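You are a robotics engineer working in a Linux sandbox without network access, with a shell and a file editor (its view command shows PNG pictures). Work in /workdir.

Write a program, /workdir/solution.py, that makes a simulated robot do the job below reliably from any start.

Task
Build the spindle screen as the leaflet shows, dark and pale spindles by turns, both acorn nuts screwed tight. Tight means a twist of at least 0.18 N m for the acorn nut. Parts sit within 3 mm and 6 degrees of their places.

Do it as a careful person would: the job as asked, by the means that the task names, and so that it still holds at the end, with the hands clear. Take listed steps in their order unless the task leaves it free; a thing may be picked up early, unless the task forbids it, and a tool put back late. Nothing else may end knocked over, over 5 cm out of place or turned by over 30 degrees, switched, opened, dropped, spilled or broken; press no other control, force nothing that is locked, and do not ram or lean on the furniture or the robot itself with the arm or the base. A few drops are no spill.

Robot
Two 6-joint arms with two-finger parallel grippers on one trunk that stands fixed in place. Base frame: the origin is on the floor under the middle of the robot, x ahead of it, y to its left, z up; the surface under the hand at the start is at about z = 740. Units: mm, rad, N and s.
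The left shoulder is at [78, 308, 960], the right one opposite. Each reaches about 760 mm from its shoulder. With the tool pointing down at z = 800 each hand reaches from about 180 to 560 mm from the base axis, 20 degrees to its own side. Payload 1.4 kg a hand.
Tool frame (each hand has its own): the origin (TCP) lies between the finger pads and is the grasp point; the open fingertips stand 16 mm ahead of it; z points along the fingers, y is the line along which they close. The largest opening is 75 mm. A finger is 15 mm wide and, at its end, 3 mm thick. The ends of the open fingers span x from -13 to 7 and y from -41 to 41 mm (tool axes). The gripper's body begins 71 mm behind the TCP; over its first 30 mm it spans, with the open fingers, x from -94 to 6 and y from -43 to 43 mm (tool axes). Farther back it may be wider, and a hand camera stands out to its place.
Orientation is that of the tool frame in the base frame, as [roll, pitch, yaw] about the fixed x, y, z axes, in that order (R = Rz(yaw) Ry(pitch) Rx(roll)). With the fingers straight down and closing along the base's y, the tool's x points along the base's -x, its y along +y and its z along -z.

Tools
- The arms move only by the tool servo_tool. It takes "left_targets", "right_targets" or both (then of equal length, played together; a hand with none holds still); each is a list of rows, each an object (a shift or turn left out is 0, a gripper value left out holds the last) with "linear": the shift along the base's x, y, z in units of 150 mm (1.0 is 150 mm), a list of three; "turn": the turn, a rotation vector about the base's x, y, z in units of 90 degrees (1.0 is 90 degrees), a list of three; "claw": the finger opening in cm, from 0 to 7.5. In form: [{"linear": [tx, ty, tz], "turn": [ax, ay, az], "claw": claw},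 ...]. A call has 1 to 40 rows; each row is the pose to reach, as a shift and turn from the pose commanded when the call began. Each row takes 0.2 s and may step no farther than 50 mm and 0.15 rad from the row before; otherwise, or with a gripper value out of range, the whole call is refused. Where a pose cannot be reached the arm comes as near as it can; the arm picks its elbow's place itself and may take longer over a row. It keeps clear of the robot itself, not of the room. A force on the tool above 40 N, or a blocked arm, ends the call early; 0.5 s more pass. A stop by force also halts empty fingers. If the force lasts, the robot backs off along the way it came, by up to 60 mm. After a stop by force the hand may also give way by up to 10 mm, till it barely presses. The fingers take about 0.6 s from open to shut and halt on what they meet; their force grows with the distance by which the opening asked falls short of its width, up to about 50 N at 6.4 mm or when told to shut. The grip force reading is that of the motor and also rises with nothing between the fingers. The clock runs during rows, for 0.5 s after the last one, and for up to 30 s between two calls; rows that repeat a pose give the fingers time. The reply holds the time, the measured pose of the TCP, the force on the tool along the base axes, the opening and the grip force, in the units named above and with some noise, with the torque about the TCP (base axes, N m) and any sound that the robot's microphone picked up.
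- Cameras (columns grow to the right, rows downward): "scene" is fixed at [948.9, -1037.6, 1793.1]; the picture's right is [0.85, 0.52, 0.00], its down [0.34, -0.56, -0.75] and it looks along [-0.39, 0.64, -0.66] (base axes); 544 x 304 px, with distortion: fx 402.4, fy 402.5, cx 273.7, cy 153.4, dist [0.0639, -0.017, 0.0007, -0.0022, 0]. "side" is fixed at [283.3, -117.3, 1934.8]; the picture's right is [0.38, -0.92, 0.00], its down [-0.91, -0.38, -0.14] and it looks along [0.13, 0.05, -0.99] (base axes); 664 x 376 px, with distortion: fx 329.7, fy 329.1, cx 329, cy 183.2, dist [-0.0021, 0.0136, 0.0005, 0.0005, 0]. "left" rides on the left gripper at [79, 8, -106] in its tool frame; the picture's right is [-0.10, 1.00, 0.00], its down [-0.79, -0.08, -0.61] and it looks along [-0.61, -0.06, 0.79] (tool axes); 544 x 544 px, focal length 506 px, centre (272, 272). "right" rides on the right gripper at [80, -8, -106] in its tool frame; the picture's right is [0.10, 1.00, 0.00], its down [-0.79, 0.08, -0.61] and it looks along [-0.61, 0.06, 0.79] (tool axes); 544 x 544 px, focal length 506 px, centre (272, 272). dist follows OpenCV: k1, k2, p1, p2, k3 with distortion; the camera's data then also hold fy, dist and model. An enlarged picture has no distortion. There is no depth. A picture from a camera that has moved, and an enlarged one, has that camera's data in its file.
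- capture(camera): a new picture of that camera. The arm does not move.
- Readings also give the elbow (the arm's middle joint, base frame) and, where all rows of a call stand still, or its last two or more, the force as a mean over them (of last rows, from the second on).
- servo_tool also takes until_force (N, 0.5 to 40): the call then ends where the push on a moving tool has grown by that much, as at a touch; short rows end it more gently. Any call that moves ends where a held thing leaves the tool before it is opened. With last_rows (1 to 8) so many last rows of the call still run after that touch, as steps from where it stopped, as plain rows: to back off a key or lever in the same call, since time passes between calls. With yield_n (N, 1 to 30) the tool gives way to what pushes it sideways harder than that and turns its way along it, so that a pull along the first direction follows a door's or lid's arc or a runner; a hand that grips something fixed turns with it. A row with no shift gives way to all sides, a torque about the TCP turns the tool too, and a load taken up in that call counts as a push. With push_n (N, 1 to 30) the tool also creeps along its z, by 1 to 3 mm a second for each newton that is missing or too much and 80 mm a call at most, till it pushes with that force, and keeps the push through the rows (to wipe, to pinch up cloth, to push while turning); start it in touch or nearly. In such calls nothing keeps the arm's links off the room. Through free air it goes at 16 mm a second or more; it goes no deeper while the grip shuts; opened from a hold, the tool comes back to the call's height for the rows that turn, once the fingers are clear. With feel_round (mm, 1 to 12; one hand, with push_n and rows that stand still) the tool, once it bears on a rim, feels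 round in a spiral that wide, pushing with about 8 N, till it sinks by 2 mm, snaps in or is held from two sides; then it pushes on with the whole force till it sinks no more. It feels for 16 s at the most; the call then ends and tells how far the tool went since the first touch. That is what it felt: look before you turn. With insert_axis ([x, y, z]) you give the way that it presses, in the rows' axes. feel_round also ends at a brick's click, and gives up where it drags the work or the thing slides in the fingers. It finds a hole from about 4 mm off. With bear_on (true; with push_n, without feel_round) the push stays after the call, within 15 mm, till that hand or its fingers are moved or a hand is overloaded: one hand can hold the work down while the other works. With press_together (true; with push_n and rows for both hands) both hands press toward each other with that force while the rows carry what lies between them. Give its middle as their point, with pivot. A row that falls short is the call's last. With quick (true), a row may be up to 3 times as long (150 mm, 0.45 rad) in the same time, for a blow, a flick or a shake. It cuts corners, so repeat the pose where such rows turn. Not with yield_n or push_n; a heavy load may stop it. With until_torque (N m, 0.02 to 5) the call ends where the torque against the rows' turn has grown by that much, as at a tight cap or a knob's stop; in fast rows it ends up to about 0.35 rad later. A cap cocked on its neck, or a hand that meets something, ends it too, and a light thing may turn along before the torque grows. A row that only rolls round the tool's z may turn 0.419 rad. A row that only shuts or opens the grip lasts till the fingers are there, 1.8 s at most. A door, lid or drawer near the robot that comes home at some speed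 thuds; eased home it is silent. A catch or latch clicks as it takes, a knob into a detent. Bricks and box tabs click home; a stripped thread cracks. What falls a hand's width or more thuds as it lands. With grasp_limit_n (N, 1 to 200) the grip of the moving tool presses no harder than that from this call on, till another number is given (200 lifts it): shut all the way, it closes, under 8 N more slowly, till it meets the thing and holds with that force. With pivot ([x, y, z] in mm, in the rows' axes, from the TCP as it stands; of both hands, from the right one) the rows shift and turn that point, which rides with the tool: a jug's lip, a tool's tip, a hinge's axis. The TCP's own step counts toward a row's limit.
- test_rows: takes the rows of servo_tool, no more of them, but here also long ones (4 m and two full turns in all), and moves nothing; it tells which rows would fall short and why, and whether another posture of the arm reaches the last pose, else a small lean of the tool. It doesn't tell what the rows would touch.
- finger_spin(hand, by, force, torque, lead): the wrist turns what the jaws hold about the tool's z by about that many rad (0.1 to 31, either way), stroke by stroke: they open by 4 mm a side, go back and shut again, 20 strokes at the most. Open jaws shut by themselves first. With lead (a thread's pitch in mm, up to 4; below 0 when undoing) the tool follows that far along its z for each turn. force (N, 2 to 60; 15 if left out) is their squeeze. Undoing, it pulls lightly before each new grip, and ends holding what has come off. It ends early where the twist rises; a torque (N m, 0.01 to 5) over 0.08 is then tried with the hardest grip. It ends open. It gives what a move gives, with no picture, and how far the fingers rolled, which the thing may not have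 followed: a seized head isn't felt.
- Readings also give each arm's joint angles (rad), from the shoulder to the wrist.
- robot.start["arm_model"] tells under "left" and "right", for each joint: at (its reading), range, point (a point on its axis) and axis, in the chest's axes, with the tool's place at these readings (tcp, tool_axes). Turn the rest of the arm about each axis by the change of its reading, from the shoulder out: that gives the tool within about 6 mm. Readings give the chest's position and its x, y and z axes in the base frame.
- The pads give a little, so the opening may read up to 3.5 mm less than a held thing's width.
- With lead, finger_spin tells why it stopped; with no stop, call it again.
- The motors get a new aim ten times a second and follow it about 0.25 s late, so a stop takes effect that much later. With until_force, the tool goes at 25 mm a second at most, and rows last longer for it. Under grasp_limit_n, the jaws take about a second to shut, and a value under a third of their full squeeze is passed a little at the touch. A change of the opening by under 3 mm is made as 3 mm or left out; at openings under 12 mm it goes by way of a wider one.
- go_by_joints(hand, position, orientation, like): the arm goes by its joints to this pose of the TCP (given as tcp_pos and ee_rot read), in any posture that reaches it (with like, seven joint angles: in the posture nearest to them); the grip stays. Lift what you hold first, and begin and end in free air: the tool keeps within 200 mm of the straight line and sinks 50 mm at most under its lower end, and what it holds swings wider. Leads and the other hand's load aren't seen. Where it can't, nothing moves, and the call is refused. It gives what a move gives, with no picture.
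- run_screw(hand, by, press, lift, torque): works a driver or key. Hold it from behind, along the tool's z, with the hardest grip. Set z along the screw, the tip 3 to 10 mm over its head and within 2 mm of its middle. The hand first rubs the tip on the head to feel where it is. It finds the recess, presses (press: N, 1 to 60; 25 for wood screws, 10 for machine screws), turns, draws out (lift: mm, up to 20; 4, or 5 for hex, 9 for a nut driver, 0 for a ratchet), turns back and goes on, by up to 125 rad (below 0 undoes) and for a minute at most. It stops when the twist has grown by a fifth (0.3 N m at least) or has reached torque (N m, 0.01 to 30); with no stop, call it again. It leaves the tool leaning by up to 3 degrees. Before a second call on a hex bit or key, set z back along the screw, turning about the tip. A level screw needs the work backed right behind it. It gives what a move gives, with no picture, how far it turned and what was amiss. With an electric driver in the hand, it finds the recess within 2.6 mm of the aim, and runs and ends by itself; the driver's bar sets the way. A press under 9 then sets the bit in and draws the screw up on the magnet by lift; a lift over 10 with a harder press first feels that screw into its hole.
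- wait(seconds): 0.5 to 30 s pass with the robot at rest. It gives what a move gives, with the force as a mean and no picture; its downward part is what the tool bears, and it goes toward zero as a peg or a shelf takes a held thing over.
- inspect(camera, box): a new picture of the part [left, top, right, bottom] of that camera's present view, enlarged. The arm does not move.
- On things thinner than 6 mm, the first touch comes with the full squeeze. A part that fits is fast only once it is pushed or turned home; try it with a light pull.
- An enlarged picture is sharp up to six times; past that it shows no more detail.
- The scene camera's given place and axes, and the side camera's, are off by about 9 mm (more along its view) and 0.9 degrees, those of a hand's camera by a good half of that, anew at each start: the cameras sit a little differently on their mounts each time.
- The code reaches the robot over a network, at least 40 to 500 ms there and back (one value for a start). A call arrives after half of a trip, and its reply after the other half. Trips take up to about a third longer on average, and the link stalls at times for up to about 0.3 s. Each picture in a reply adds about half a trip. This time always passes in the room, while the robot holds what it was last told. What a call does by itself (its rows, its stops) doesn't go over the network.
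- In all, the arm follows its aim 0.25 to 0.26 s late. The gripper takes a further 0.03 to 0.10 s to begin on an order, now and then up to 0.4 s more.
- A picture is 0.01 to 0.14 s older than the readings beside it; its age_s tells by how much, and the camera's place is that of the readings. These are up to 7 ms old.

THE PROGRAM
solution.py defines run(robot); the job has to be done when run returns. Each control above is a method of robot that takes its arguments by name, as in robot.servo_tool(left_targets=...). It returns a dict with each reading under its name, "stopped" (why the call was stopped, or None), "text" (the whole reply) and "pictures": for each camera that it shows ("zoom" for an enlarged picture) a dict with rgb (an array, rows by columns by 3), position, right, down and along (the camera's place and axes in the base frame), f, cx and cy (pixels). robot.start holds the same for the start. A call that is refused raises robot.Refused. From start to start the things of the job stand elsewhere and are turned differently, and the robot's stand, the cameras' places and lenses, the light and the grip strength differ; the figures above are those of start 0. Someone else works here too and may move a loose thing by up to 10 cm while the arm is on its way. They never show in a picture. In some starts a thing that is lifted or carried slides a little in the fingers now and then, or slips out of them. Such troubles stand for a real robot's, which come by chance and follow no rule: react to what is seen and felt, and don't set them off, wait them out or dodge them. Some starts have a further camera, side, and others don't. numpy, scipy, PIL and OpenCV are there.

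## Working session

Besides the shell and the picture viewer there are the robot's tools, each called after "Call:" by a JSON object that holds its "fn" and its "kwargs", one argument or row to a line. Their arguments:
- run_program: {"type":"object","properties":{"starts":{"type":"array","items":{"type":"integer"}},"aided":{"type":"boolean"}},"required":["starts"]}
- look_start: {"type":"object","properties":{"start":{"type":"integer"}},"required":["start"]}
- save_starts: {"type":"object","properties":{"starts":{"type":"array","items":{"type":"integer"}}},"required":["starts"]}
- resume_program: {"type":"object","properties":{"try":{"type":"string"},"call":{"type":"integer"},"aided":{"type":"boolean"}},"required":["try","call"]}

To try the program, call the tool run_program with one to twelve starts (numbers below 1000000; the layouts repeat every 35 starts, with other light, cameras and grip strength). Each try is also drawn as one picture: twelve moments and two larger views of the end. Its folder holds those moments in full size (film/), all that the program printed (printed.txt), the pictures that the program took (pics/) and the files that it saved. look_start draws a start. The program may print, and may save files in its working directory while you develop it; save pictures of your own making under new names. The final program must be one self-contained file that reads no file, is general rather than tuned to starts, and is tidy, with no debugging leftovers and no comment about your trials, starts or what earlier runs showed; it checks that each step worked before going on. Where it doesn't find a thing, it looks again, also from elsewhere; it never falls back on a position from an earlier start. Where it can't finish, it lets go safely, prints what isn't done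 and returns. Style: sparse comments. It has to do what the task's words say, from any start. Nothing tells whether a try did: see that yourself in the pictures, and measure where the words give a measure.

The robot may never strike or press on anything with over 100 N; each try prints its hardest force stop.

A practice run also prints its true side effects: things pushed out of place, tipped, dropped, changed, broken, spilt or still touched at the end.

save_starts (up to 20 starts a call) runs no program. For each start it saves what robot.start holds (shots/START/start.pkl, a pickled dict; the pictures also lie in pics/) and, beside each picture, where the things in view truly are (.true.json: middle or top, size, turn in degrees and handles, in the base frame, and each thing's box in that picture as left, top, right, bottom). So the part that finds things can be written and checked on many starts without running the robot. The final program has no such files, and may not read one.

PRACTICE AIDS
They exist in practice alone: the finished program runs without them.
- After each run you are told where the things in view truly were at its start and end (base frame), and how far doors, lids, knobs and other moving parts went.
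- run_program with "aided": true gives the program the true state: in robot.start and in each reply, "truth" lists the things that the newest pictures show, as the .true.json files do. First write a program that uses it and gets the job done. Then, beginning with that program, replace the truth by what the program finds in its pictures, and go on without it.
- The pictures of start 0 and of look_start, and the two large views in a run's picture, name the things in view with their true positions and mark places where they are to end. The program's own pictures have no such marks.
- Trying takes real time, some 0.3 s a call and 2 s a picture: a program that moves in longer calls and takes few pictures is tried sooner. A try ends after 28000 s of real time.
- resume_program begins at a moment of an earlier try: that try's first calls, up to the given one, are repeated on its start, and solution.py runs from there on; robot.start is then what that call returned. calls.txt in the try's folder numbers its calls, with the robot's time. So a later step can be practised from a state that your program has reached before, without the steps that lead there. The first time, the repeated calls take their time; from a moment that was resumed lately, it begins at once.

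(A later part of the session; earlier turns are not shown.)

```bash
cd /workdir; sed -n 1,400p dev/src/6_job.py
```

```text
# ---------------------------------------------------------------- taking and placing

class Grips:
    """The ways to hold one kind of part: tool poses in its frame, with a cost for each."""

    def __init__(self, width, turns, ways):
        self.width, self.opening = width, width + 16
        self.turns = np.array([flat(0, 0, 2 * np.pi * k / turns, 0) for k in range(turns)])
        self.poses = self.turns @ np.array([tool_pose(at, 0, lean * DEG) for at, lean, _ in ways])[:, None]
        self.costs = np.array([[cost] for _, _, cost in ways])


RAIL_WAYS = [((x, 0, 21), lean, abs(x) / 20 + abs(lean - 10) / 25) for x in range(-63, 64, 21) for lean in range(-20, 51, 10)]
SPINDLE_GRIPS = Grips(15, 24, [((0, 0, z), lean, abs(lean - 25) / 30 + (z - 44) / 15)
                               for z in (44, 58) for lean in range(-30, 61, 10)])
ROD_GRIPS = Grips(10, 24, [((0, 0, z), lean, abs(lean - 40) / 15 + (z - 130) / 40)
                           for z in (130, 145, 160, 175) for lean in range(10, 61, 10)])
GRIPS = {"dark spindle": SPINDLE_GRIPS, "pale spindle": SPINDLE_GRIPS,
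         "nut": Grips(27, 24, [((0, 0, 21), lean, abs(lean - 10) / 20) for lean in range(-40, 51, 10)]),
         "pierced rail": Grips(26, 2, RAIL_WAYS), "inlaid rail": Grips(34, 2, RAIL_WAYS)}


def is_rail(body):
    return "rail" in body.name


class Handling(Motion):
    """Takes parts up, and sets them down or into their seats."""

    failures = 0

    def worth(self, arm, poses, opening, ignore=(), rises=(0, 25), sight=None):
        """How freely the hand can work at these poses; not at all below zero."""
        shape, poses = poses.shape[:-2], poses.reshape(-1, 4, 4)
        worth = np.min([arm.reach(raised(poses, rise))[0] for rise in rises], 0) / 3
        cloud = self.obstacles(arm, ignore, alone=True)
        for rise in rises:
            k = worth > 0
            if k.any():
                worth[k] = np.minimum(worth[k], 2 * self.room(arm, raised(poses[k], rise), cloud, opening, floor=-3)[0] - 3)
        worth = np.minimum(worth, 10) * (1 - 0.07 * np.abs(arm.posture(poses)[:, 5]))
        if sight is not None:
            eyes = apply(raised(poses, 30), arm.mount[None, :3, 3])[:, 0]
            worth *= np.where(TRUNK.platform.hides(eyes, sight - (12, 0, 0)), 0.05, 1)
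        return (worth * self.random.uniform(1 - 0.3 * min(self.failures, 2), 1, len(worth))).reshape(shape)

    def plan(self, bodies, site, rises=(0, 25), enough=0.0):
        """The arm, part and tool pose that best bring one of these parts to the site, if any can."""
        grips, best, choice = GRIPS[bodies[0].name], -99, None
        for arm in self.arms:
            there = self.worth(arm, site @ grips.poses, grips.opening, bodies[:1] * (len(bodies) == 1), rises).max(1)
            useful = np.flatnonzero(there > 0)
            for body in bodies if len(useful) and not arm.held else ():
                sources = body.world() @ grips.poses[useful]
                here = self.worth(arm, sources, grips.opening, [body], sight=body.at(0, 0, 15))
                least = np.minimum(here, there[useful, None])
                merit = np.where(least > enough, least + 0.1 * (here + there[useful, None]) - grips.costs[useful], -99)
                if merit.max() > best:
                    best, choice = merit.max(), (arm, body, sources.reshape(-1, 4, 4)[merit.argmax()])
        note("plan", bodies[0], best, choice and (choice[0].name, (inv(choice[1].world()) @ choice[2])[:3, 2:].T.ravel().round(2).tolist()))
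        return choice

    def target(self, arm, site, rises=(0, 25)):
        """The best tool pose that has the held part at the site."""
        grips = GRIPS[arm.held.name]
        poses = site @ grips.turns @ inv(arm.held.T)
        worth = self.worth(arm, poses, grips.opening, rises=rises)
        return poses[worth.argmax()] if worth.max() > -3 else None

    def door(self, arm, T, ignore, opening):
        """A pose from which the hand can slide straight to T."""
        doors = [backed(raised(T, 15), 35), raised(T, 45), backed(T, 45), T @ pose((35, 0, -25)), raised(T, 25),
                 backed(T, 25), pose((20, 0, 30)) @ T]
        cloud, merits = self.obstacles(arm, ignore, alone=True), []
        for k, door in enumerate(doors):
            gap, reach = self.room(arm, line(T, door, 8), cloud, opening, floor=-3)
            merits.append(min(gap.min(), reach.min() / 2, 8) + 0.1 * min(gap[-1], 14) - 0.3 * k)
        return doors[np.argmax(merits)]

    def make_way(self, arm, stance):
        if self.room(arm, [stance, raised(stance, 60)], self.other(arm).cloud() + (0, 0, 0, 50), floor=-99)[0].min() < 20:
            self.park(self.other(arm))

    def close_in(self, arm, body, stance, opening, ignore):
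        """Brings the fingers to a pose on a part, looking twice on the way."""
        known_at, door = body.world(), self.door(arm, stance, ignore, opening)
        self.travel(arm, door, opening)
        for share in (0.6, 1):
            there = self.look(arm)
            change = body.world() @ inv(known_at)
            goal = change @ stance if is_rail(body) else pose(apply(change, stance[:3, 3]), stance[:3, :3])
            note("seen", there.get(body), body.doubt(arm, (0, 0, 20)), difference(stance, goal))
            if way(stance, goal) > 15:
                raise Trouble(f"the {body.name} has been moved")
            if not there.get(body, self.failures) and self.failures < 3:
                raise Trouble(f"the {body.name} is not where it was", body)
            if not self.follow({arm: [shifted(goal, (1 - share) * difference(stance, door))]}, step=10):
                raise Trouble(f"the hand was stopped at the {body.name}", body)
        off = self.settle(arm, goal)
        note("settled", off, difference(arm.world(), goal))
        if off > 5:
            raise Trouble(f"the hand does not get to the {body.name}", body)

    def take(self, arm, body, stance):
        grips, root = GRIPS[body.name], body.root()
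        self.make_way(arm, stance)
        self.close_in(arm, body, stance, grips.opening, [body])
        self.claw([arm], 0, grasp_limit_n=200)
        note("opening", arm.opening, arm.force)
        if abs(arm.opening - grips.width) > 4.5:
            self.claw([arm], grips.opening)
            raise Trouble(f"the fingers missed the {body.name}", body)
        arm.held = body
        body.attach(arm)
        self.centre_in_fingers(body)
        if root is not body:
            self.jostle(root)
        self.look(arm)
        start = arm.world()
        for rise in (6, 13, 24):
            self.steer({arm: raised(start, rise)}, body.T[:3, 3], drop=True)
        note("lifted", difference(start, arm.world()), arm.force, arm.opening)

    @staticmethod
    def jostle(body):
        body.root().loosen(spread(0.7, 0, 0, 0.25))

    def centre_in_fingers(self, body):
        """Shut fingers bring a part midway between their pads and square to them."""
        T = body.T
        if is_rail(body):
            R = rot(np.cross(T[:3, 1] * np.sign(T[1, 1]), (0, 1, 0)))
        else:
            R = rot(np.cross(T[:3, 2], T[:3, 2] * (1, 0, 1)))
        body.T = pose((R @ T[:3, 3]) * (1, 0, 1), R @ T[:3, :3])
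        body.loosen(spread(0.4, 0.5, 0.7, 0.3) * (1 + 10 * norm(rotvec(R))))

    def aim(self, arm, site, tool):
        """The tool pose, near the given one, that has the held part at the site."""
        T = tool @ arm.held.T
        if is_rail(arm.held):
            R = site[:3, :3] @ rot(np.pi * UP * (site[:3, 0] @ T[:3, 0] < 0))
        else:
            axis = np.cross(T[:3, 2], site[:3, 2])
            R = rot(unit(axis) * np.arctan2(norm(axis), T[:3, 2] @ site[:3, 2])) @ T[:3, :3]
        return pose(site[:3, 3], R) @ inv(arm.held.T)

    def miss(self, arm, goal):
        """How far the held part's foot or ends are beside and above where the goal has them."""
        points = apply(arm.held.T, [(x, 0, 0) for x in ((-ROD_X, ROD_X) if is_rail(arm.held) else (0,))])
        off = apply(arm.world(), points) - apply(goal, points)
        return norm(off[:, :2], axis=1).max(), off[:, 2].mean()

    def descend(self, arm, goal, height, level=False):
        turn = 0.6 if level else 0.5 * is_rail(arm.held) * (np.abs(arm.held.world()[:3, 1]) + UP)
        self.steer({arm: raised(goal, height)}, arm.held.T[:3, 3], turn, drop=True)
        note("   down", height, *self.miss(arm, goal), arm.force)

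    def let_go(self, arm, holder, place, sd):
        body, arm.held = arm.held, None
        body.put(holder, place, sd)
        self.claw([arm], GRIPS[body.name].opening)
        self.follow({arm: [self.door(arm, arm.world(), [body], arm.opening)]}, step=10)

    def set_down(self, arm, site, stance):
        body = arm.held
        self.make_way(arm, stance)
        self.travel(arm, raised(stance, 26))
        self.look(arm)
        goal = self.aim(arm, site, stance)
        for height in (18, 9):
            self.descend(arm, goal, height, level=True)
        idle = arm.force[2]
        for _ in range(8):
            if self.miss(arm, goal)[1] > -2 and arm.force[2] - idle < 5:
                self.nudge(arm, -3.5 * UP)
        note("set down", *self.miss(arm, goal), arm.force)
        self.let_go(arm, None, flat(*body.at()[:2], yaw_of(body.world())), spread(2, 0.05, 0.03, 0.7))
        if not self.look(arm).get(body):
            raise Trouble(f"the {body.name} is not where it was put", body)

    def watch(self, arm, holder, turns):
        """Looks at the held part and at what it goes into; the other hand looks, too, where the part hides that."""
        body, helper = arm.held, self.other(arm)
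        before = body.T
        looks = [self.look(arm)]
        for turn in turns if "spindle" not in body.name else ():
            ends = [body.at(x, 0, -15) for x in ((-ROD_X, ROD_X) if is_rail(body) else (0,))]
            looks.append(self.look_at(helper, max(ends, key=lambda p: p[1] * helper.side), 200, turn * helper.side, 25))
        note("in hand", difference(before, body.T), "doubt", body.doubt(holder, (ROD_X * is_rail(body), 0, 0)))
        if turns and not any(there.get(kin) for there in looks for kin in self.family(holder.root())):
            raise Trouble(f"the {holder.name} is not where it was", holder.root())
        if not any(there.get(body) for there in looks):
            raise Trouble(f"the {body.name} has moved in the fingers", body)

    def insert(self, arm, holder, seat, stance, mouth):
        """Lowers the held part into its seat, which it enters at the height of the mouth. Gives the height left."""
        body = arm.held
        allowed = 2.0 if is_rail(body) else 1.3

        def goal():
            return self.aim(arm, holder.world() @ seat, stance)

        aside, height = self.miss(arm, goal())
        if is_rail(body) and aside < 4 and height < mouth:
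            return self.lower_home(arm, goal(), height, arm.force[2])
        self.make_way(arm, stance)
        self.travel(arm, raised(goal(), mouth + 19))
        for attempt in range(5):
            self.watch(arm, holder, (-60, 10) if attempt == 0 else (-50 + 20 * attempt,))
            if way(arm.world(), raised(goal(), mouth + 19)) > 40:
                raise Trouble(f"the {holder.name} has been moved")
            for _ in range(2):
                if norm(difference(arm.world(), goal())[3:]) > 1.2 * DEG or self.miss(arm, goal())[0] > 4:
                    self.descend(arm, goal(), mouth + 19, level=True)
            self.descend(arm, goal(), mouth + 13)
            self.descend(arm, goal(), mouth + 8)
            self.watch(arm, holder, ())
            for above in (3.5, 3, 2.5):
                self.descend(arm, goal(), mouth + above)
                aside, height = self.miss(arm, goal())
                if aside < allowed or height < mouth + 1:
                    break
            if aside < allowed:
                idle, inside = arm.force[2], mouth - (4.5 if mouth > 9 else 3)
                for _ in range(12):
                    if height > inside and arm.force[2] - idle < 4.5:
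                        self.nudge(arm, np.r_[0, 0, -4 if height > mouth + 1 else -2.5])
                        height = self.miss(arm, goal())[1]
                        note("   push", *self.miss(arm, goal()), arm.force)
                if height <= inside:
                    return self.lower_home(arm, goal(), height, idle)
                note("MISSED")
                self.jostle(holder)
            self.descend(arm, goal(), mouth + 19)
        raise Trouble(f"the {body.name} does not go in")

    def lower_home(self, arm, goal, height, idle):
        """Lowers an entered part till it all but rests; where it catches on a ledge, shakes it from side to side."""
        shakes = 0
        for _ in range(45):
            caught = arm.force[2] - idle > 7
            if height < 1.5 or caught and (height < 3 or shakes == 4):
                break
            if caught:
                shakes += 1
                ways = [rot(k * 45 * DEG * UP) @ (sign * (2.5 + 0.7 * shakes), 0, 1) for k in (0, 2, 1, 3) for sign in (1, -1)]
                self.send({arm: [pose(shift) @ arm.command for shift in ways for _ in range(2)] + [arm.command] * 2})
                note("   SHAKE", *self.miss(arm, goal), arm.force)
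            elif height > 34:
                self.descend(arm, goal, max(height - 12, 28))
            else:
                self.nudge(arm, -np.clip(height - 0.7, 1.5, 4) * UP)
                note("   home", *self.miss(arm, goal), arm.force)
            height = self.miss(arm, goal)[1]
        if arm.force[2] - idle > 4:
            self.nudge(arm, 3 * UP)
        note("   left", height)
        return height


# ---------------------------------------------------------------- making room

class Arranging(Handling):
    """Brings the plinth to where both hands can work on it, and the loose parts out of its way."""

    @staticmethod
    def footprint(body, poses):
        return Grid.cover(apply(T, body.points) for T in poses)

    def free_table(self, bodies, keep_out=False):
        """For each cell, how far it is from these bodies and from the table's edge."""
        taken = Grid.cover(apply(body.world(), body.points) for body in bodies if body.present())
        return np.minimum(Grid.distance(taken | keep_out), Grid.distance(~self.table_top()) + 8)

    @staticmethod
    def gap_at(free, body, poses):
        x, y = body.points[:, :2].max(0)
        rim = [(a, b, 0) for a in np.linspace(-x, x, int(x / 8) + 2) for b in np.linspace(-y, y, int(y / 12) + 2)]
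        return Grid.read(free, apply(np.array(poses), rim)).min(1)

    def stow(self, body, keep_out=False, toward=None):
        """Puts a rail or a nut down where it is out of the way and easy to take up."""
        free = self.free_table([other for other in self.loose if other is not body and other.parent is None], keep_out)
        here, holder = body.world(), next((arm for arm in self.arms if arm.held is body), None)
        yaws = yaw_of(here) + wrap(np.arange(60, 121, 6) * DEG - yaw_of(here), np.pi) if is_rail(body) else [0]
        sites = np.array([flat(x, y, yaw) for x in range(240, 490, 8) for y in range(-460, 461, 20) for yaw in yaws])
        gap, (x, y) = self.gap_at(free, body, sites), sites[:, :2, 3].T
        wish = here[:2, 3] if toward is None else (here[:2, 3] + toward[:2, 3]) / 2
        cost = (np.hypot(x - wish[0], y - wish[1]) / 150 + np.maximum(36 - gap, 0) / 6 + np.maximum(270 - x, 0) / 30
                + (np.abs(y) / 200 + 3 * np.abs(sites[:, 0, 0]) if is_rail(body) else 0) + 99 * (gap < 18))
        for _ in range(12):
            k = cost.argmin()
            if cost[k] > 90:
                break
            cost += 3 * (np.hypot(x - x[k], y - y[k]) < 60)
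            if not holder and (choice := self.plan([body], sites[k])):
                self.take(*choice)
                holder = choice[0]
            if holder and (stance := self.target(holder, sites[k])) is not None:
                note("STOW", body, sites[k][:2, 3], np.degrees(yaw_of(sites[k])), gap[k])
                return self.set_down(holder, sites[k], stance)
        raise Trouble(f"there is no place for the {body.name}")

    def clear_away(self, keep_out, spared=None):
        for body in sorted([self.pierced, self.inlaid, *self.nuts], key=lambda body: (is_rail(body), body.at()[0])):
            if body.parent is None and body is not spared and self.gap_at(Grid.distance(keep_out), body, [body.world()])[0] < 14:
                self.stow(body, keep_out)

    def draw_out(self, rail):
        """Hooks shut fingers behind a rail that lies too close to the robot's platform, and pulls it forward."""
        out = rail.world()[:3, 1] * np.sign(rail.world()[0, 1])
        pull = (240 - rail.at()[0]) * out
        self.clear_away(self.footprint(rail, line(rail.world(), pose(pull + 12 * out) @ rail.world())), rail)
        tilts, poses = np.arange(10, 51, 10) * DEG, []
        for tilt, turn, lean in itertools.product(tilts, (0, np.pi), (0, 15 * DEG)):
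            behind = rail.points[:, 1].max() + 7 * np.tan(tilt) + 4.5 / np.cos(tilt) + 1.5
            tip = pose(rail.at(0, 0, RAIL_HEIGHT - 7) - behind * out, rot(np.cross(UP, out) * tilt))
            poses.append(tip @ tool_pose((0, 0, 0), yaw_of(rail.world()) + turn, lean) @ pose((0, 0, -16)))
        worth = np.array([self.worth(arm, np.array(poses), 0, [rail], (0,)) for arm in self.arms]) - np.repeat(tilts, 4) * 4
        side, k = np.unravel_index(worth.argmax(), worth.shape)
        arm = self.arms[side]
        note("DRAW", arm.name, k, worth.max())
        self.make_way(arm, poses[k])
        self.close_in(arm, rail, poses[k], 0, [])
        self.follow({arm: line(arm.world(), pose(pull + 3 * out - 2 * UP) @ arm.world(), 5)}, free=False)
        note("   drawn", arm.force)
        rail.put(None, pose(pull) @ rail.world(), spread(5, 0.05, 0.03, 3))
        upright = pose(arm.world()[:3, 3] + 50 * UP + 25 * out, rot(np.cross(out, UP) * tilts[k // 4]) @ poses[k][:3, :3])
        self.follow({arm: [pose(-6 * out) @ arm.world(), pose(15 * UP - 6 * out) @ arm.world(), upright]}, step=10)
        if not self.confirm(rail):
            raise Trouble("the rail is not where it was drawn to", rail)
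        note("   now", rail.at(), np.degrees(yaw_of(rail.T)))

    def strain(self, sites):
        """By how many mm these places of the plinth are too far for comfort."""
        sites, limits = np.array(sites), []
        for arm in self.arms:
            rods, holes = (norm(apply(sites, [(-x, 0, 0), (x, 0, 0)])[..., :2] - arm.foot[:2, 3], axis=2) for x in (ROD_X, HOLES[-1]))
            limits += [rods.min(1) - 440, holes.max(1) - 625]
        return np.max(limits + [sites[:, 0, 3] - 462, 200 * np.abs(sites[:, 0, 0]) - 70], 0)

    def rod_stance(self, arm, x, path):
        """A grip on a rod that serves all along the plinth's path."""
        grips = pose((x, 0, 0)) @ ROD_GRIPS.poses
        worth = self.worth(arm, path[0] @ grips, 32)
        for T in (path[len(path) // 2], path[-1]):
            worth[worth > 0] = np.minimum(worth[worth > 0], self.worth(arm, T @ grips[worth > 0], 32, self.family(self.plinth)))
            if worth.max() <= 0:
                return None
        return grips.reshape(-1, 4, 4)[np.where(worth > 0, worth - ROD_GRIPS.costs, -99).argmax()]

    @staticmethod
    def arms_apart(path, holds):
        for T in path if len(holds) == 2 else ():
            a, b = (arm.link_balls(T @ grip) for arm, grip in holds.items())
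            if (norm(a[:, None, :3] - b[:, :3], axis=2) - a[:, 3:] - b[:, 3]).min() < 75:
                return False
        return True

    def best_path(self, paths, costs, rods):
        """The cheapest of the plinth's paths that keeps off the racks and that the hands can follow."""
        fixed = self.free_table(self.racks.values())
        movable = [self.free_table([body]) for body in self.loose[1:] if body.parent is None and body not in self.racks.values()]
        least = min(10, self.gap_at(fixed, self.plinth, paths[0][:1])[0] - 3)
        for k, path in enumerate(paths):
            gap = self.gap_at(fixed, self.plinth, path)
            costs[k] += (max(40 - gap[-1], 0) * 2 + 999 * (gap.min() < least)
                         + sum(12 * (self.gap_at(free, self.plinth, path[-1:])[0] < 28) for free in movable))
        for _ in range(10):
            k = np.argmin(costs)
            if costs[k] < 900:
                holds = {arm: self.rod_stance(arm, x, paths[k]) for arm, x in rods(k).items()}
                if all(grip is not None for grip in holds.values()) and self.arms_apart(paths[k], holds):
                    return paths[k], holds
                costs += 40 * np.array([way(path[-1], paths[k][-1]) < 50 for path in paths])
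        return None

    def plan_carry(self):
        here = self.plinth.world()
        yaws = yaw_of(here) + wrap(np.arange(75, 106, 5) * DEG - yaw_of(here), np.pi)
        sites = np.array([flat(x, y, yaw) for x in range(360, 461, 10) for y in range(-120, 121, 15) for yaw in yaws])
        sites = sites[self.strain(sites) < -3]
        costs = np.maximum(self.strain(sites), -25) + 40 * np.abs(sites[:, 0, 0]) + np.array([way(here, T) for T in sites]) / 8
        return self.best_path([[here] + between(here, T, 8) for T in sites], costs,
                              lambda k: {arm: ROD_X * arm.side * np.sign(sites[k][1, 0]) for arm in self.arms})

    def plan_drag(self):
        """With one rod out of reach, the plinth is pulled by the other, and trails."""
        here = self.plinth.world()
        x = -ROD_X * np.sign(here[0, 0])
        paths, costs, arms = [], [], []
        for arm, end in itertools.product(self.arms, itertools.product(range(290, 470, 20), range(0, 280, 20))):
            path, tail = [here], apply(here, (-1.1 * x, 0, 0))
            for rod in np.linspace(apply(here, (x, 0, 0)), (end[0], end[1] * arm.side, TABLE), 13)[1:]:
                ahead = unit(rod - tail)
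                tail = rod - 2.1 * ROD_X * ahead
                path.append(flat(*(rod - ROD_X * ahead)[:2], np.arctan2(ahead[1] * x, ahead[0] * x)))
            far = norm(apply(path[-1], (-x, 0, 0))[:2] - self.other(arm).foot[:2, 3])
            paths, costs, arms = paths + [path], costs + [max(far - 560, 0) + way(here, path[-1]) / 10], arms + [arm]
```

```bash
cd /workdir; sed -n 401,800p dev/src/6_job.py
```

```text
        return self.best_path(paths, np.array(costs), lambda k: {arms[k]: x})

    def bring_plinth(self, slack=8):
        for _ in range(6):
            if self.strain([self.plinth.world()])[0] < slack:
                return
            path, holds = self.plan_carry() or self.plan_drag() or (None, None)
            if path is None:
                break
            note("MOVE", path[0][:2, 3], np.degrees(yaw_of(path[0])), path[-1][:2, 3], np.degrees(yaw_of(path[-1])), len(holds))
            self.clear_away(self.footprint(self.plinth, path) | Grid.grown(self.footprint(self.plinth, path[-1:]), 10))
            if way(self.plinth.world(), path[0]) < 15:
                self.carry(path, holds)
        raise Trouble("the plinth can't be brought within reach")

    def carry(self, path, holds):
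        """Lifts the plinth a little by one rod or both, and takes it along the path."""
        for arm in self.arms:
            if arm not in holds:
                self.park(arm)
        for arm, grip in holds.items():
            self.make_way(arm, self.plinth.world() @ grip)
        for arm, grip in holds.items():
            self.close_in(arm, self.plinth, self.plinth.world() @ grip, 32, [])
        self.claw(holds, 0, grasp_limit_n=200)
        note("rods", [arm.opening for arm in holds], [arm.force for arm in holds])
        grips = {arm: inv(self.plinth.world()) @ arm.world() for arm in holds}
        done = all(abs(arm.opening - 9) < 4 for arm in holds)
        stages = [line(self.plinth.world(), raised(self.plinth.world(), 14), 5), [raised(T, 14) for T in path[1:]],
                  line(raised(path[-1], 14), raised(path[-1], -1), 3)]
        for stage in stages:
            done = done and self.follow({arm: [T @ grip for T in stage] for arm, grip in grips.items()}, step=10, free=False)
            note("   carry", done, [fmt6(difference(stage[-1] @ grip, arm.world())) for arm, grip in grips.items()], [arm.force for arm in holds], [arm.opening for arm in holds])
        rods = [apply(arm.world() @ inv(grip), (0, 0, 0)) for arm, grip in grips.items()]
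        first = next(iter(grips))
        yaw = yaw_of(first.world() @ inv(grips[first]))
        self.plinth.put(None, flat(*np.mean(rods, 0)[:2], yaw), spread(4, 0.05, 0.03, 1.5) * (1 if len(holds) == 2 else 4))
        self.claw(holds, 32)
        self.follow({arm: [self.door(arm, arm.world(), [], 32)] for arm in holds}, step=10)
        if not self.confirm(self.plinth):
            raise Trouble("the plinth is not where it was put", self.plinth)
        note("   now", self.plinth.at(), np.degrees(yaw_of(self.plinth.T)))

    def confirm(self, body):
        """Whether a part is where it is thought to be, or near there, seen from up to three sides."""
        point = body.at(0, 0, 20)
        for arm, turn in itertools.islice(zip(itertools.cycle(self.nearest_first(point)), (0, 0, -50, 50)), 3 + any(arm.held for arm in self.arms)):
            if self.look_at(arm, body.at(0, 0, 20), 300, turn * arm.side, 55).get(body):
                return True
        return False

    def nearest_first(self, point):
        return sorted(self.arms, key=lambda arm: -arm.side * point[1])


# ---------------------------------------------------------------- the job

class Builder(Arranging):
    def survey(self):
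        if not all(self.is_parked(arm) for arm in self.arms):
            self.follow({arm: [tool_pose((*arm.world()[:2, 3], 1015), 0, 0.35), self.rest_pose(arm)] for arm in self.arms}, step=30)
        for name in sorted(self.cameras, reverse=True):
            self.explore(self.zoom(name, corners((130, -600, TABLE), (780, 600, TABLE))))
        for arm in self.arms:
            racks = [rack.at() for rack in self.racks.values() if rack.known and rack.at()[1] * arm.side > 0]
            self.look_at(arm, racks[0] if racks else np.array([480, 350 * arm.side, TABLE]), 300)
            self.look_at(arm, self.plinth.at(0, 0, 40) if self.plinth.known else np.array([520, 0, TABLE]), 330)
            self.look_at(arm, np.array([260, 0, TABLE]), 300, -50 * arm.side, 60)
            if self.plinth.known:
                self.look_at(arm, self.plinth.at(0, 0, 40), 220, -50 * arm.side, 35)
            for nut in self.nuts:
                if nut.known and self.nearest_first(nut.at())[0] is arm and not self.confirm(nut):
                    self.forget(nut)
            self.park(arm)
        self.find_missing()

    def find_missing(self):
        """Searches for the parts whose place is unknown: around where they were, then all over the table."""
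        spots = [(x, y) for x in (290, 520, 200) for y in (0, 280, -280, 500, -500)]
        for body in [body for body in self.bodies if not body.known]:
            note("MISSING", body, body.at())
            near = [body.at()[:2]] * 2 if body.at()[2] else []
            for k, spot in enumerate(near + spots + spots):
                point = np.r_[spot, TABLE]
                if not body.known and k == 0:
                    for name in self.cameras:
                        self.explore(self.zoom(name, point + corners((-300, -300, 0), (300, 300, 100))))
                if not body.known:
                    arm = self.nearest_first(point)[0]
                    arm = self.other(arm) if arm.held else arm
                    self.look_at(arm, point, 330, self.random.uniform(-50, 50), 65)
                if body.known and self.confirm(body):
                    break
                self.forget(body)
            else:
                raise Trouble(f"the {body.name} can't be found")
            note("FOUND", body, body.at())

    def fetch(self, bodies, site, rises):
        """Gets one of these parts into a hand that can bring it to the site. Gives the arm and its pose there."""
        loose = "spindle" not in bodies[0].name
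        for attempt in range(4):
            # Where the only grip is a cramped one, the part is first moved to a freer place.
            enough = 2.0 if loose and attempt == 0 and self.failures < 3 else 0.0
            arm = next((arm for arm in self.arms if arm.held), None)
            if arm is None and (choice := self.plan(bodies, site, rises, enough)):
                self.take(*choice)
                arm = choice[0]
            if arm and arm.held in bodies and (stance := self.target(arm, site, rises)) is not None:
                return arm, stance
            if arm:
                self.put_back(arm)
            elif is_rail(bodies[0]) and bodies[0].at()[0] < 232:
                self.draw_out(bodies[0])
            elif loose:
                self.stow(bodies[0], toward=site)
        raise Trouble(f"no hand can bring the {bodies[0].name} to its place")

    def put_back(self, arm):
        body = arm.held
        if "spindle" not in body.name:
            return self.stow(body)
        for rack, (x, y) in itertools.product(self.racks.values(), SLOTS):
            seat = pose((x, y, PIN))
            if rack.known and all(way(pose(other.T[:3, 3]), seat) > 9 for other in self.riders(rack)):
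                if (stance := self.target(arm, rack.world() @ seat, (0, 30))) is not None:
                    return self.stand(arm, rack, seat, stance)
        raise Trouble(f"there is no place for the {body.name}")

    def stand(self, arm, holder, seat, stance):
        spindle = arm.held
        self.insert(arm, holder, seat, stance, PIN)
        self.jostle(holder)
        self.let_go(arm, holder, seat, self.SEATED)
        there = self.look(arm)
        note("stands", there.get(spindle), spindle.T[:3, 3] - seat[:3, 3], np.degrees(tilt_of(spindle.T)))
        if not there.get(spindle) or not self.sits(spindle, seat):
            raise Trouble(f"the {spindle.name} does not stand in its hole", spindle)

    @staticmethod
    def sits(body, seat):
        ends = [(x, 0, 0) for x in ((-ROD_X, ROD_X) if is_rail(body) else (0,))]
        return np.abs(apply(body.T, ends) - apply(seat, ends))[:, 2].max() < 2.5 and tilt_of(body.T) < 5 * DEG

    def fill(self, holder, seat, shade):
        there = [spindle for spindle in self.riders(holder) if norm(spindle.T[:2, 3] - seat[:2, 3]) < 9]
        if there and self.sits(there[0], seat):
            return
        spare = [spindle for spindle in self.spindles if shade in spindle.name and spindle.root() is not self.plinth]
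        arm, stance = self.fetch(there or spare, holder.world() @ seat, (0, 30))
        self.stand(arm, holder, seat, stance)

    def check_row(self, holder, places):
        """Sees that all spindles of a row still stand, and fills any gap."""
        for seat, shade in places:
            self.fill(holder, seat, shade)
        unseen = [body for body in self.riders(holder) if body in self.spindles]
        for arm in itertools.islice(itertools.cycle(self.arms[::-1] if self.is_parked(self.arms[0]) else self.arms), 4):
            there = self.look_at(arm, np.mean([spindle.at(0, 0, 40) for spindle in unseen], 0), 330, self.random.uniform(-20, 20), 35)
            unseen = [spindle for spindle in unseen if not there.get(spindle)]
            note("ROW", len(unseen))
            if not unseen:
                return
        raise Trouble(f"a {unseen[0].name} is missing from its row", unseen[0])

    def fit_rail(self, rail, level):
        seat, mouth = pose(level * UP), ROD_TOP - level
        if rail.parent is self.plinth and self.sits(rail, seat):
            return
        arm, stance = self.fetch([rail], self.plinth.world() @ seat, (0, mouth / 2, mouth + 20))
        height = max(self.insert(arm, self.plinth, seat, stance, mouth), 0)
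        self.jostle(self.plinth)
        sd = np.array([0.5, 0.5, 3 + height / 2, 0.5 * DEG, (1 + height / 12) * DEG, 0.15 * DEG])
        self.let_go(arm, self.plinth, raised(seat, height / 2), sd)
        helper = self.other(arm)
        seen = [self.look_at(helper, rail.at() + (0, aside * helper.side, 0), distance, 0, 25).get(rail)
                for aside, distance in ((0, 330), (130, 220))]
        note("lies", height, seen, difference(seat, rail.T))
        if not any(seen) or not self.sits(rail, seat):
            raise Trouble(f"the {rail.name} is not down on the spindles", rail)

    def nut_on(self, x):
        return next((nut for nut in self.nuts if nut.parent is self.plinth and abs(nut.T[0, 3] - x) < 9), None)

    def fit_nut(self, x):
        """Sets a nut on its rod and runs it down. Tightened alone, it would lever the rail's other end up."""
        seat = pose((x, 0, THREAD_START))
        if self.nut_on(x) is None:
            spare = [nut for nut in self.nuts if nut.parent is not self.plinth]
            side = self.plinth.at(x, 0, 0) - self.plinth.at()
            spare.sort(key=lambda nut: (not isinstance(nut.parent, Arm), -nut.at() @ side))
            arm, stance = self.fetch(spare[:1 + self.failures], self.plinth.world() @ seat, (0, 25))
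            self.insert(arm, self.plinth, raised(seat, -2), stance, ROD_TOP - THREAD_START + 2)
            self.let_go(arm, self.plinth, seat, spread(0.3, 0.5, 1, 0))
        nut = self.nut_on(x)
        for _ in range(3):
            if self.measure_nut(nut) < NUT_HOME + 2.0:
                return
            self.screw(nut, NUT_HOME + 1.0)
        raise Trouble("the nut does not go down the thread", nut)

    def measure_nut(self, nut):
        nut.loosen(spread(0.1, 1.5, 0.3, 0))
        looks = [self.look_at(arm, nut.at(), 200, turn, 20) for arm, turn in zip(self.nearest_first(nut.at())[:1] * 2, (-20, 20))
                 if nut.T[2, 3] < THREAD_START - 2]
        note("nut", [there.get(nut) for there in looks], nut.T[:3, 3].round(2).tolist(), difference(pose(UPPER_LEVEL * UP), self.inlaid.T))
        if looks and not any(there.get(nut) for there in looks):
            raise Trouble("the nut is not on its rod", nut)
        return nut.T[2, 3]

    def tighten(self):
        """Makes one nut snug, then tightens both by turns till neither goes on any more."""
        for k, x in enumerate(itertools.islice(itertools.cycle((ROD_X, -ROD_X)), 7)):
            if self.nut_on(x) is None:
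                self.fit_nut(x)
            turned = self.screw(self.nut_on(x), snug=k == 0)
            note("TIGHT", x, np.degrees(turned))
            if k >= 2 and turned < 45 * DEG:
                return
        raise Trouble("the nuts do not stay tight")

    @staticmethod
    def nut_grip(nut, heading, lean, lower=0.0):
        return tool_pose(nut.at() + (22 + 4 * lean - lower) * UP, heading, lean)

    def plan_strokes(self, arm, nut):
        """The lean of the hand and the headings, clockwise, through which it can turn the nut."""
        headings, options = arm.bearing(nut.at()) + np.arange(115, -116, -5) * DEG, []
        for lean in np.arange(10, 41, 10) * DEG:
            poses = np.array([self.nut_grip(nut, h, lean, nut.T[2, 3] - NUT_HOME) for h in headings])
            fine = self.worth(arm, poses, NUT_OPENING, [nut], (0, 12)) > 1.5
            runs = [(min(len(list(itertools.takewhile(bool, fine[k:]))), 34), -abs(k - 6), k) for k in range(len(fine))]
            count, _, k = max(runs)
            options.append((count - 10 * lean, lean, headings[k:k + count]))
        _, lean, arc = max(options, key=lambda option: option[0])
        if len(arc) < 8:
            raise Trouble("there is no room to turn the nut")
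        return lean, arc

    def screw(self, nut, height=None, snug=False):
        """Turns a nut, stroke by stroke, down to a height or else till it is snug or tight. Gives the angle turned."""
        arm = self.nearest_first(nut.at())[0]
        lean, arc = self.plan_strokes(arm, nut)
        note("SCREW", np.degrees(lean), len(arc))
        grip, middle = partial(self.nut_grip, nut, lean=lean), arc[len(arc) // 2]

        def heading():
            return middle + wrap(yaw_of(arm.world()) + np.pi - middle)

        def swing(to):
            headings = np.linspace(heading(), to, int(abs(to - heading()) / 0.25) + 2)[1:]
            if not self.follow({arm: [grip(h) for h in headings]}, NUT_OPENING, 60, quick=True):
                raise Trouble("the hand was stopped at the nut", nut)

        self.make_way(arm, grip(middle))
        self.close_in(arm, nut, grip(middle), NUT_OPENING, [nut])
        turned, tight = 0.0, False
        for count in range(1, 30 if height else 12):
            left = (nut.T[2, 3] - height) / PITCH * 2 * np.pi if height else np.inf
            if tight or left < 0.4:
                break
            swing(arc[0])
            self.settle(arm, grip(arc[0]), 2.0, 2)
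            span = min(arc[0] - arc[-1], left)
            angles = np.linspace(0, span, int(span / 0.125) + 2)[1:]
            lead = PITCH / (2 * np.pi) * (4 if nut.T[2, 3] > THREAD_START - 0.7 else 1)
            done = self.follow({arm: [grip(arc[0] - a, lower=lead * a) for a in angles]}, 0, 29, False,
                               grasp_limit_n=40, until_torque=0.2 if snug else 0.33)
            note("   stroke", done, turned / 6.28, arm.opening, arm.twist, arm.force, np.degrees(arc[0] - heading()))
            if abs(arm.opening - 26) > 4:
                self.claw([arm], NUT_OPENING)
                raise Trouble("the nut is not between the fingers", nut)
            angle = max(arc[0] - heading(), 0)
            turned += angle
            nut.T = raised(nut.T, -PITCH * angle / (2 * np.pi))
            nut.loosen(spread(0, 0.2, 0, 0))
            if done and nut.T[2, 3] > NUT_HOME + 1.5:
                arm.free_twists.append(arm.twist)
            tight = (not done or self.net_twist(arm) > 0.28) and (snug or self.resists(arm))
            if count % 3 == 0:
                swing(middle)
                self.jostle(nut)
                self.look(arm)
                note("   look", nut.T[:3, 3].round(2).tolist())
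        swing(middle)
        self.jostle(nut)
        self.follow({arm: [self.door(arm, arm.world(), [nut], NUT_OPENING)]}, step=10)
        if not tight and not height:
            raise Trouble("the nut does not get tight", nut)
        return turned

    @staticmethod
    def net_twist(arm):
        """The twist on the nut, less the wrist's friction as it showed while the nut ran free."""
        return arm.twist - np.percentile(arm.free_twists, 80)

    def resists(self, arm):
        """Winds the wrist up against a held nut. Gives whether it bore well over the twist that counts as tight."""
        most = 0.0
        for angle in [4.5] + [2.5] * 12:
            if most < TIGHT + 0.14:
                self.send({arm: [shifted(arm.command, np.r_[0, 0, 0, -angle * DEG * UP])] * 3})
                most = max(most, self.net_twist(arm))
                note("   proof", arm.twist, self.net_twist(arm), arm.force)
        return most > TIGHT + 0.11

    def steps(self):
        yield "finding the parts", self.survey
        yield "bringing the plinth within reach", self.bring_plinth
        for row, holder, top, shades, rail, level in (("lower", self.plinth, PLINTH_TOP, ("dark", "pale"), self.pierced, LOWER_LEVEL),
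                                                      ("upper", self.pierced, RAIL_HEIGHT, ("pale", "dark"), self.inlaid, UPPER_LEVEL)):
            places = [(pose((x, 0, top - PIN)), shades[k % 2]) for k, x in enumerate(HOLES)]
            for k in (0, 6, 2, 4, 1, 3, 5):
                yield f"spindle {k + 1} of the {row} row", partial(self.fill, holder, *places[k])
            yield f"checking the {row} row", partial(self.check_row, holder, places)
            yield f"the {rail.name}", partial(self.fit_rail, rail, level)
        yield "the first nut", partial(self.fit_nut, -ROD_X)
        yield "the second nut", partial(self.fit_nut, ROD_X)
        yield "tightening the nuts", self.tighten
        yield "checking the screen", self.check_screen
        yield "clearing the hands", self.stand_clear

    def check_screen(self):
        for body in self.nuts + [self.inlaid]:
            body.loosen(spread(0.1, 1, 0.3, 0))
        seen = set()
        for arm, (aside, distance) in itertools.product(self.arms, ((0, 330), (150, 220))):
            point = self.plinth.at(0, 0, 130 + aside / 3) + (0, aside * arm.side, 0)
            seen |= {body for body, there in self.look_at(arm, point, distance, -12 * self.failures, 22).items() if there}
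        places = {self.pierced: LOWER_LEVEL, self.inlaid: UPPER_LEVEL, self.nuts[0]: NUT_HOME, self.nuts[1]: NUT_HOME}
        note("CHECK", [nut.T[2, 3].round(2) for nut in self.nuts], difference(pose(UPPER_LEVEL * UP), self.inlaid.T), difference(pose(LOWER_LEVEL * UP), self.pierced.T))
        for body in self.spindles + list(places):
            if body not in seen or body in places and not self.sits(body, pose(places[body] * UP)):
                raise Trouble(f"the {body.name} is not seen in its place")

    def give_up(self):
        """Puts down what the hands hold, in its place if that can be done, and takes them away."""
        for arm in self.arms:
            with suppress(Trouble, self.robot.Refused):
                if arm.held:
                    self.put_back(arm)
        for arm in self.arms:
            with suppress(Trouble, self.robot.Refused):
                if arm.held:
                    self.nudge(arm, (TABLE - arm.held.at()[2]) * UP, until_force=6)
                    self.let_go(arm, None, arm.held.world(), self.STANDING)
        with suppress(Trouble, self.robot.Refused):
            self.stand_clear()

    def recover(self, trouble):
        for arm in self.arms:
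            if arm.held and (self.failures % 2 == 0 or getattr(trouble, "suspect", None) is arm.held):
                self.put_back(arm)
        self.stand_clear()
        suspect = getattr(trouble, "suspect", None)
        for body in dict.fromkeys([suspect.root(), suspect]) if suspect else ():
            if body.present() and not isinstance(body.parent, Arm) and not self.confirm(body):
                self.forget(body)
        # A trouble that keeps coming back may lie in a part that was mistaken.
        for body in [self.pierced, self.inlaid, *self.nuts] if self.failures == 3 else ():
            if body.known and body.parent is None:
                self.forget(body)
        self.find_missing()
        if self.riders(self.plinth) and not any(arm.held for arm in self.arms):
            self.bring_plinth(slack=30)

    def persist(self, step):
        """Does a step, sorting out what went wrong between tries."""
        trouble, self.dead_ends = None, []
        for self.failures in range(7):
            try:
                if trouble:
                    self.recover(trouble)
                return step()
            except (Trouble, ValueError, self.robot.Refused) as error:
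                note("TROUBLE", repr(error), "" if isinstance(error, Trouble) else __import__("traceback").format_exc())
                trouble = error
        raise Trouble(str(trouble))


def run(robot):
    builder = Builder(robot)
    steps = list(builder.steps())
    for k, (name, step) in enumerate(steps):
        try:
            builder.persist(step)
        except Trouble as trouble:
            builder.give_up()
            print(f"Stopped at {name}: {trouble}. Not done: {', '.join(name for name, _ in steps[k:])}.")
            return
    print("The screen is built and both nuts are tight.")


def fmt6(v):
    return v[:3].round(1).tolist(), np.degrees(v[3:]).round(1).tolist()


def note(*values):
    pass
```

```bash
cd /workdir; cat /tmp/f.py; echo ------; cat dev/wrap.py; echo -----; head -12 /tmp/p1.py; echo ----; cat dev/mock.py; ls runs
```

```text
import sys,glob; sys.path.insert(0,'/workdir/dev')
from wrap import *
def fingers(w,arm):
    hulls = [Hull((FINGER + (0, arm.opening / 2, 0)) * (1, side, 1), FINGER_EDGES) for side in (1, -1)]
    f = Body(w.belief, "fingers", hulls); f.put(arm, pose(), np.zeros(6)); return f
ims=[]
for n in (8,3):
    w,v=load('runs/026_start1141/ov/%03d.pkl'%n); arm=v.camera.parent
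    f=fingers(w,arm)
    ims.append(overlay(w,v,None,1.5,'before',[f],False))
    for sd in ((4,4),(3.5,8),(4,12)):
        arm.camera.place(arm,arm.mount,spread(*sd,.5,.5))
        m,s=w.fit(v,[f],screened=False)
        print(n,sd,m[f],s,fmt(difference(arm.mount,arm.camera.T)),np.sqrt(np.diag(w.belief.P))[arm.camera.slots])
    ims.append(overlay(w,v,None,1.5,'after',[f],False))
sheet(ims,cols=2,w=800)
------
"""dev wrapper: logging, overlays, checkpoints"""
import sys,os,copy,traceback,io; sys.path.insert(0,'/workdir/dev')
from util import *
import main as M
class Rec:
    def __init__(s,robot): s.r=robot; s.start=robot.start; s.Refused=robot.Refused; s.n=0; s.t=0; s.truth=None
    def __getattr__(s,name):
        f=getattr(s.r,name)
        def g(**k):
            s.n+=1; r=f(**k); s.t=r.get('time',s.t); s.truth=r.get('truth') or s.truth
            if r.get('stopped') or 'short by' in r['text'] or name not in('servo_tool','capture','inspect','test_rows'): note('!!',name,r.get('stopped'),[l for l in r['text'].split('\n') if not l.startswith(('left_','right_','chest','time'))])
            elif any(x in r['text'] for x in('thud','click','crack','sound','heard')): note('SOUND',[l for l in r['text'].split('\n') if not l.startswith(('left_','right_','chest','time'))])
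            return r
        return g
REC=None; LOG=None; T0=time.time(); NP=[0]
def fmt(v):
    if isinstance(v,(float,np.floating)): return '%.2f'%v
    if isinstance(v,np.ndarray) and v.shape==(6,): return '%s %s'%(v[:3].round(1),np.degrees(v[3:]).round(1))
    if isinstance(v,np.ndarray): return str(v.round(1))
    if isinstance(v,Body): return v.name
    return str(v)
def note(*a):
    line='[%d %.0fs] '%(REC.n if REC else 0,REC.t if REC else 0)+' '.join(fmt(v) for v in a)
    if LOG: LOG.write(line+'\n'); LOG.flush()
    else: print(line)
M.note=note
def dump(w,path,extra=None):
    r=w.robot; w.robot=None; wide=w.wide
    try: pickle.dump((w,extra),open(path,'wb'))
    finally: w.robot=r
def slim(view):
    return dict(name=view.name,png=cv2.imencode('.png',view.rgb)[1],f=view.f,cx=view.centre[0],cy=view.centre[1])
def load(path):
    w,p=pickle.load(open(path,'rb'))
    if isinstance(p,dict) and 'png' in p:
        cam=w.cameras[p['name']] if p['name'] in w.cameras else w.arms[p['name']=='right'].camera
        return w,View(p['name'],{**p,'rgb':cv2.imdecode(p['png'],1)},cam)
    return w,p
def instrument(keep=True):
    os.makedirs('ov',exist_ok=True); depth=[0]
    def wrapm(name):
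        f=getattr(World,name)
        def g(w,view,*a,**k):
            if depth[0]: return f(w,view,*a,**k)
            NP[0]+=1; n=NP[0]; t=time.process_time()
            if keep: dump(w,'ov/%03d.pkl'%n,slim(view))
            C=view.camera.world(); depth[0]=1
            try: th=f(w,view,*a,**k)
            finally: depth[0]=0
            d=difference(C,view.camera.world())
            note('  pic',n,view.name,name,'%.1fs'%(time.process_time()-t),'jump %.1f %.1f'%(np.linalg.norm(d[:3]),np.degrees(np.linalg.norm(d[3:]))),'n',len(th),'bad',[b.name for b in th if not th[b]])
            cv2.imwrite('ov/%03d.jpg'%n,overlay(w,view,th,text='%d %s'%(n,view.name))[...,::-1],[1,88])
            return th
        setattr(World,name,g)
    wrapm('study'); wrapm('explore')
def begin(robot,keep=True,resume=None):
    global REC,LOG
    REC=Rec(robot); LOG=open('log.txt','w'); instrument(keep)
    if resume:
        w,n=pickle.load(open(resume,'rb')); w.robot=REC; REC.n=n
        for a in w.arms: a.update(robot.start); a.__dict__.setdefault("calibrated",True)
    else: w=M.Builder(REC)
    return w
def checkpoint(w,name):
    dump(w,'ck_%s.pkl'%name,REC.n); note('CHECKPOINT',name,REC.n)
def guarded(f):
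    try: f()
    except Exception: note('CRASH',traceback.format_exc()); print(traceback.format_exc()[-600:])
    note('END real %.0fs cpu %.0fs'%(time.time()-T0,time.process_time()))
-----
import re
def sub(f,a,b,n=1):
    p='/workdir/dev/src/'+f; s=open(p).read(); assert s.count(a)==n,(f,a,s.count(a)); open(p,'w').write(s.replace(a,b))
sub('1_base.py','import itertools\nfrom functools','import itertools\nfrom contextlib import suppress\nfrom functools')
sub('2_arm.py','''        self.reading, self.opening, self.held = None, None, None
        self.note(start)''','''        self.reading, self.opening, self.held, self.calibrated = None, None, None, False
        self.update(start)''')
sub('2_arm.py','    def note(self, reply):','    def update(self, reply):')
sub('2_arm.py','''        self.read(pose(reply[self.name + "_tcp_pos"], Rotation.from_euler("xyz", reply[self.name + "_ee_rot"]).as_matrix()))''',
'''        self.squeeze = reply[self.name + "_gripper_force"]
        R = Rotation.from_euler("xyz", reply[self.name + "_ee_rot"]).as_matrix()
        self.read(pose(reply[self.name + "_tcp_pos"], R))''')
----
"""kinematic mock: perfect vision, no forces; checks the planning on all layouts"""
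import sys,traceback; sys.path.insert(0,'/workdir/dev')
from util import *
LAY=pickle.load(open('/workdir/dev/lay.pkl','rb'))
VERB=[False]
class Fake:
    class Refused(Exception): pass
    def __init__(s,st):
        s.start=st; s.t=0; s.n=0; s.pics=0; s.T={a:pose(st[a+'_tcp_pos'],Rotation.from_euler('xyz',st[a+'_ee_rot']).as_matrix()) for a in('left','right')}; s.o={'left':75,'right':75}; s.tw=0; s.turn=0; s.shut={}; s.tight=0
    def servo_tool(s,**k):
        s.n+=1; s.t+=0.8; s.tw=0; rows=0
        for a in s.w.arms:
            R=k.get(a.name+'_targets')
            if not R: continue
            assert len(R)<=40; rows=len(R); prev=np.zeros(6); T0=s.T[a.name]; P=T0
            for r in R:
                c=np.r_[np.array(r['linear'])*150,np.array(r['turn'])*np.pi/2]; T=shifted(T0,c); d=difference(P,T); P=T; m=3 if k.get('quick') else 1
                if norm(d[:3])>50*m or norm(d[3:])>0.15*m: raise s.Refused('row %s'%d)
                if 'claw' in r:
                    o=r['claw']*10
                    if o==0 and s.shut.get(a.name): o=s.o[a.name]
                    elif o==0:
                        o=0; p=a.world()[:3,3]
                        if min(x.distance(apply(inv(s.w.plinth.world()),p[None]))[0] for x in s.w.plinth.solids[2:])<3 and p[2]<TABLE+180: o=9
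                        else:
                            b=min([b for b in s.w.bodies if b.name in GRIPS],key=lambda b:min(x.distance(apply(inv(b.world()),p[None]))[0] for x in b.solids))
                            if min(x.distance(apply(inv(b.world()),p[None]))[0] for x in b.solids)<6: o=GRIPS[b.name].width-1
                    s.o[a.name]=o; s.shut[a.name]=r['claw']==0
            s.T[a.name]=P
            s.tw=0.5*s.tight
        s.t+=0.2*rows
        out={'stopped':None,'text':''}
        for a,T in s.T.items(): out.update({a+'_tcp_pos':T[:3,3],a+'_ee_rot':Rotation.from_matrix(T[:3,:3]).as_euler('xyz'),a+'_opening':s.o[a],a+'_wrist_force':[0,0,0],a+'_gripper_force':40*bool(s.shut.get(a)),a+'_moment':[0,0,s.tw]})
        return out
class Mock(Builder):
    def snap(s,arm): s.robot.pics+=1; s.robot.t+=0.4; return None
    def zoom(s,*a): return None
    def calibrate_camera(s,*a): return True
    def study(s,v): return {b:True for b in s.bodies if b.known}
    explore=study
    def screw(s,nut,height=None,snug=False):
        s.robot.tight=not height
        super().screw(nut,height,snug); return 0
def make(s,seed=0):
    st=pickle.load(open('/workdir/shots/%d/start.pkl'%s,'rb')); r=Fake(st); w=Mock(r); r.w=w; TP=truth(s); L=LAY[s]
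    for b in w.loose[:5]: b.put(None,flat(*TP[b.name][:2,3],yaw_of(TP[b.name])),np.zeros(6)+1e-3)
    nuts=[n for n in L['nuts']]
    w.bare=np.zeros(Grid.SHAPE,bool); X=Grid.points(0); w.bare=(X[...,0]>L['edge'])&(abs(X[...,1])<600)&(X[...,0]<L['edge']+620)
    rg=np.random.default_rng(seed)
    for k,n in enumerate(w.nuts):
        if k<len(nuts): n.put(None,flat(*nuts[k],0),np.zeros(6)+1e-3)
        else:
            free=w.free_table(w.loose)
            while True:
                p=np.array([rg.uniform(L['edge']+40,440),-np.sign(nuts[0][1])*rg.uniform(150,400),TABLE])
                if Grid.read(free,p)>45: break
            n.put(None,flat(*p[:2],0),np.zeros(6)+1e-3)
    return w
def fmt(v):
    if isinstance(v,(float,np.floating)): return '%.1f'%v
    if isinstance(v,np.ndarray): return str(v.round(0))
    if isinstance(v,Body): return v.name
    return str(v)
def go(s,verbose=False,until=None):
    w=make(s); t=time.process_time(); ev=[]; cur=['']
    def note(*a):
        if verbose: print('[%d %.0f %.0f]'%(w.robot.n,w.robot.t,time.process_time()-t),*map(fmt,a))
        if a[0] in('TROUBLE','MOVE','STOW','DRAW','NO WAY','STOPPED','MISSED') or a[0]=='plan' and a[2]<2: ev.append(cur[0][:18]+': '+' '.join(map(fmt,a)))
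    M.note=note
    try:
        for name,step in w.steps():
            cur[0]=name
            if name==until: return w
            if verbose: print('==',name)
            w.persist(step)
        res='ok'
    except Trouble as e: res='FAIL %s: %s'%(name,e)
    except Exception: res='CRASH '+traceback.format_exc()
    print('start',s,res,'calls',w.robot.n,'pics',w.robot.pics,'t %.0f cpu %.0f'%(w.robot.t,time.process_time()-t)); print('\n'.join('     '+e[:150] for e in ev[:14]),flush=True)
    return w
if __name__=='__main__':
    v='-v' in sys.argv
    for s in sys.argv[1:]:
        if s!='-v': go(int(s),v)
003_start4
004_start4
005_start12
005_start3
005_start4
006_start12
006_start19
006_start3
006_start9
007_start11
008_start11
009_start11
010_start12
011_start12
011_start15
011_start27
011_start3
011_start6
011_start9
012_start26
012_start6
013_start33
014_start103
014_start33
014_start68
015_start11
015_start26
016_start11
017_start17
017_start41
017_start6
018_start41
019_start41
020_start0
020_start11
020_start15
020_start16
020_start26
020_start33
021_start0
022_start1051
022_start1059
022_start1060
022_start1061
022_start1066
022_start1067
022_start1069
022_start1074
022_start1076
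022_start1082
023_start1085
023_start1087
023_start1088
023_start1089
023_start1090
023_start1091
023_start1092
023_start1093
023_start1096
023_start1100
023_start1101
023_start1118
024_start1089
025_start1089
026_start1124
026_start1126
026_start1131
026_start1132
026_start1133
026_start1134
026_start1137
026_start1138
026_start1140
026_start1141
026_start1142
026_start1143
```

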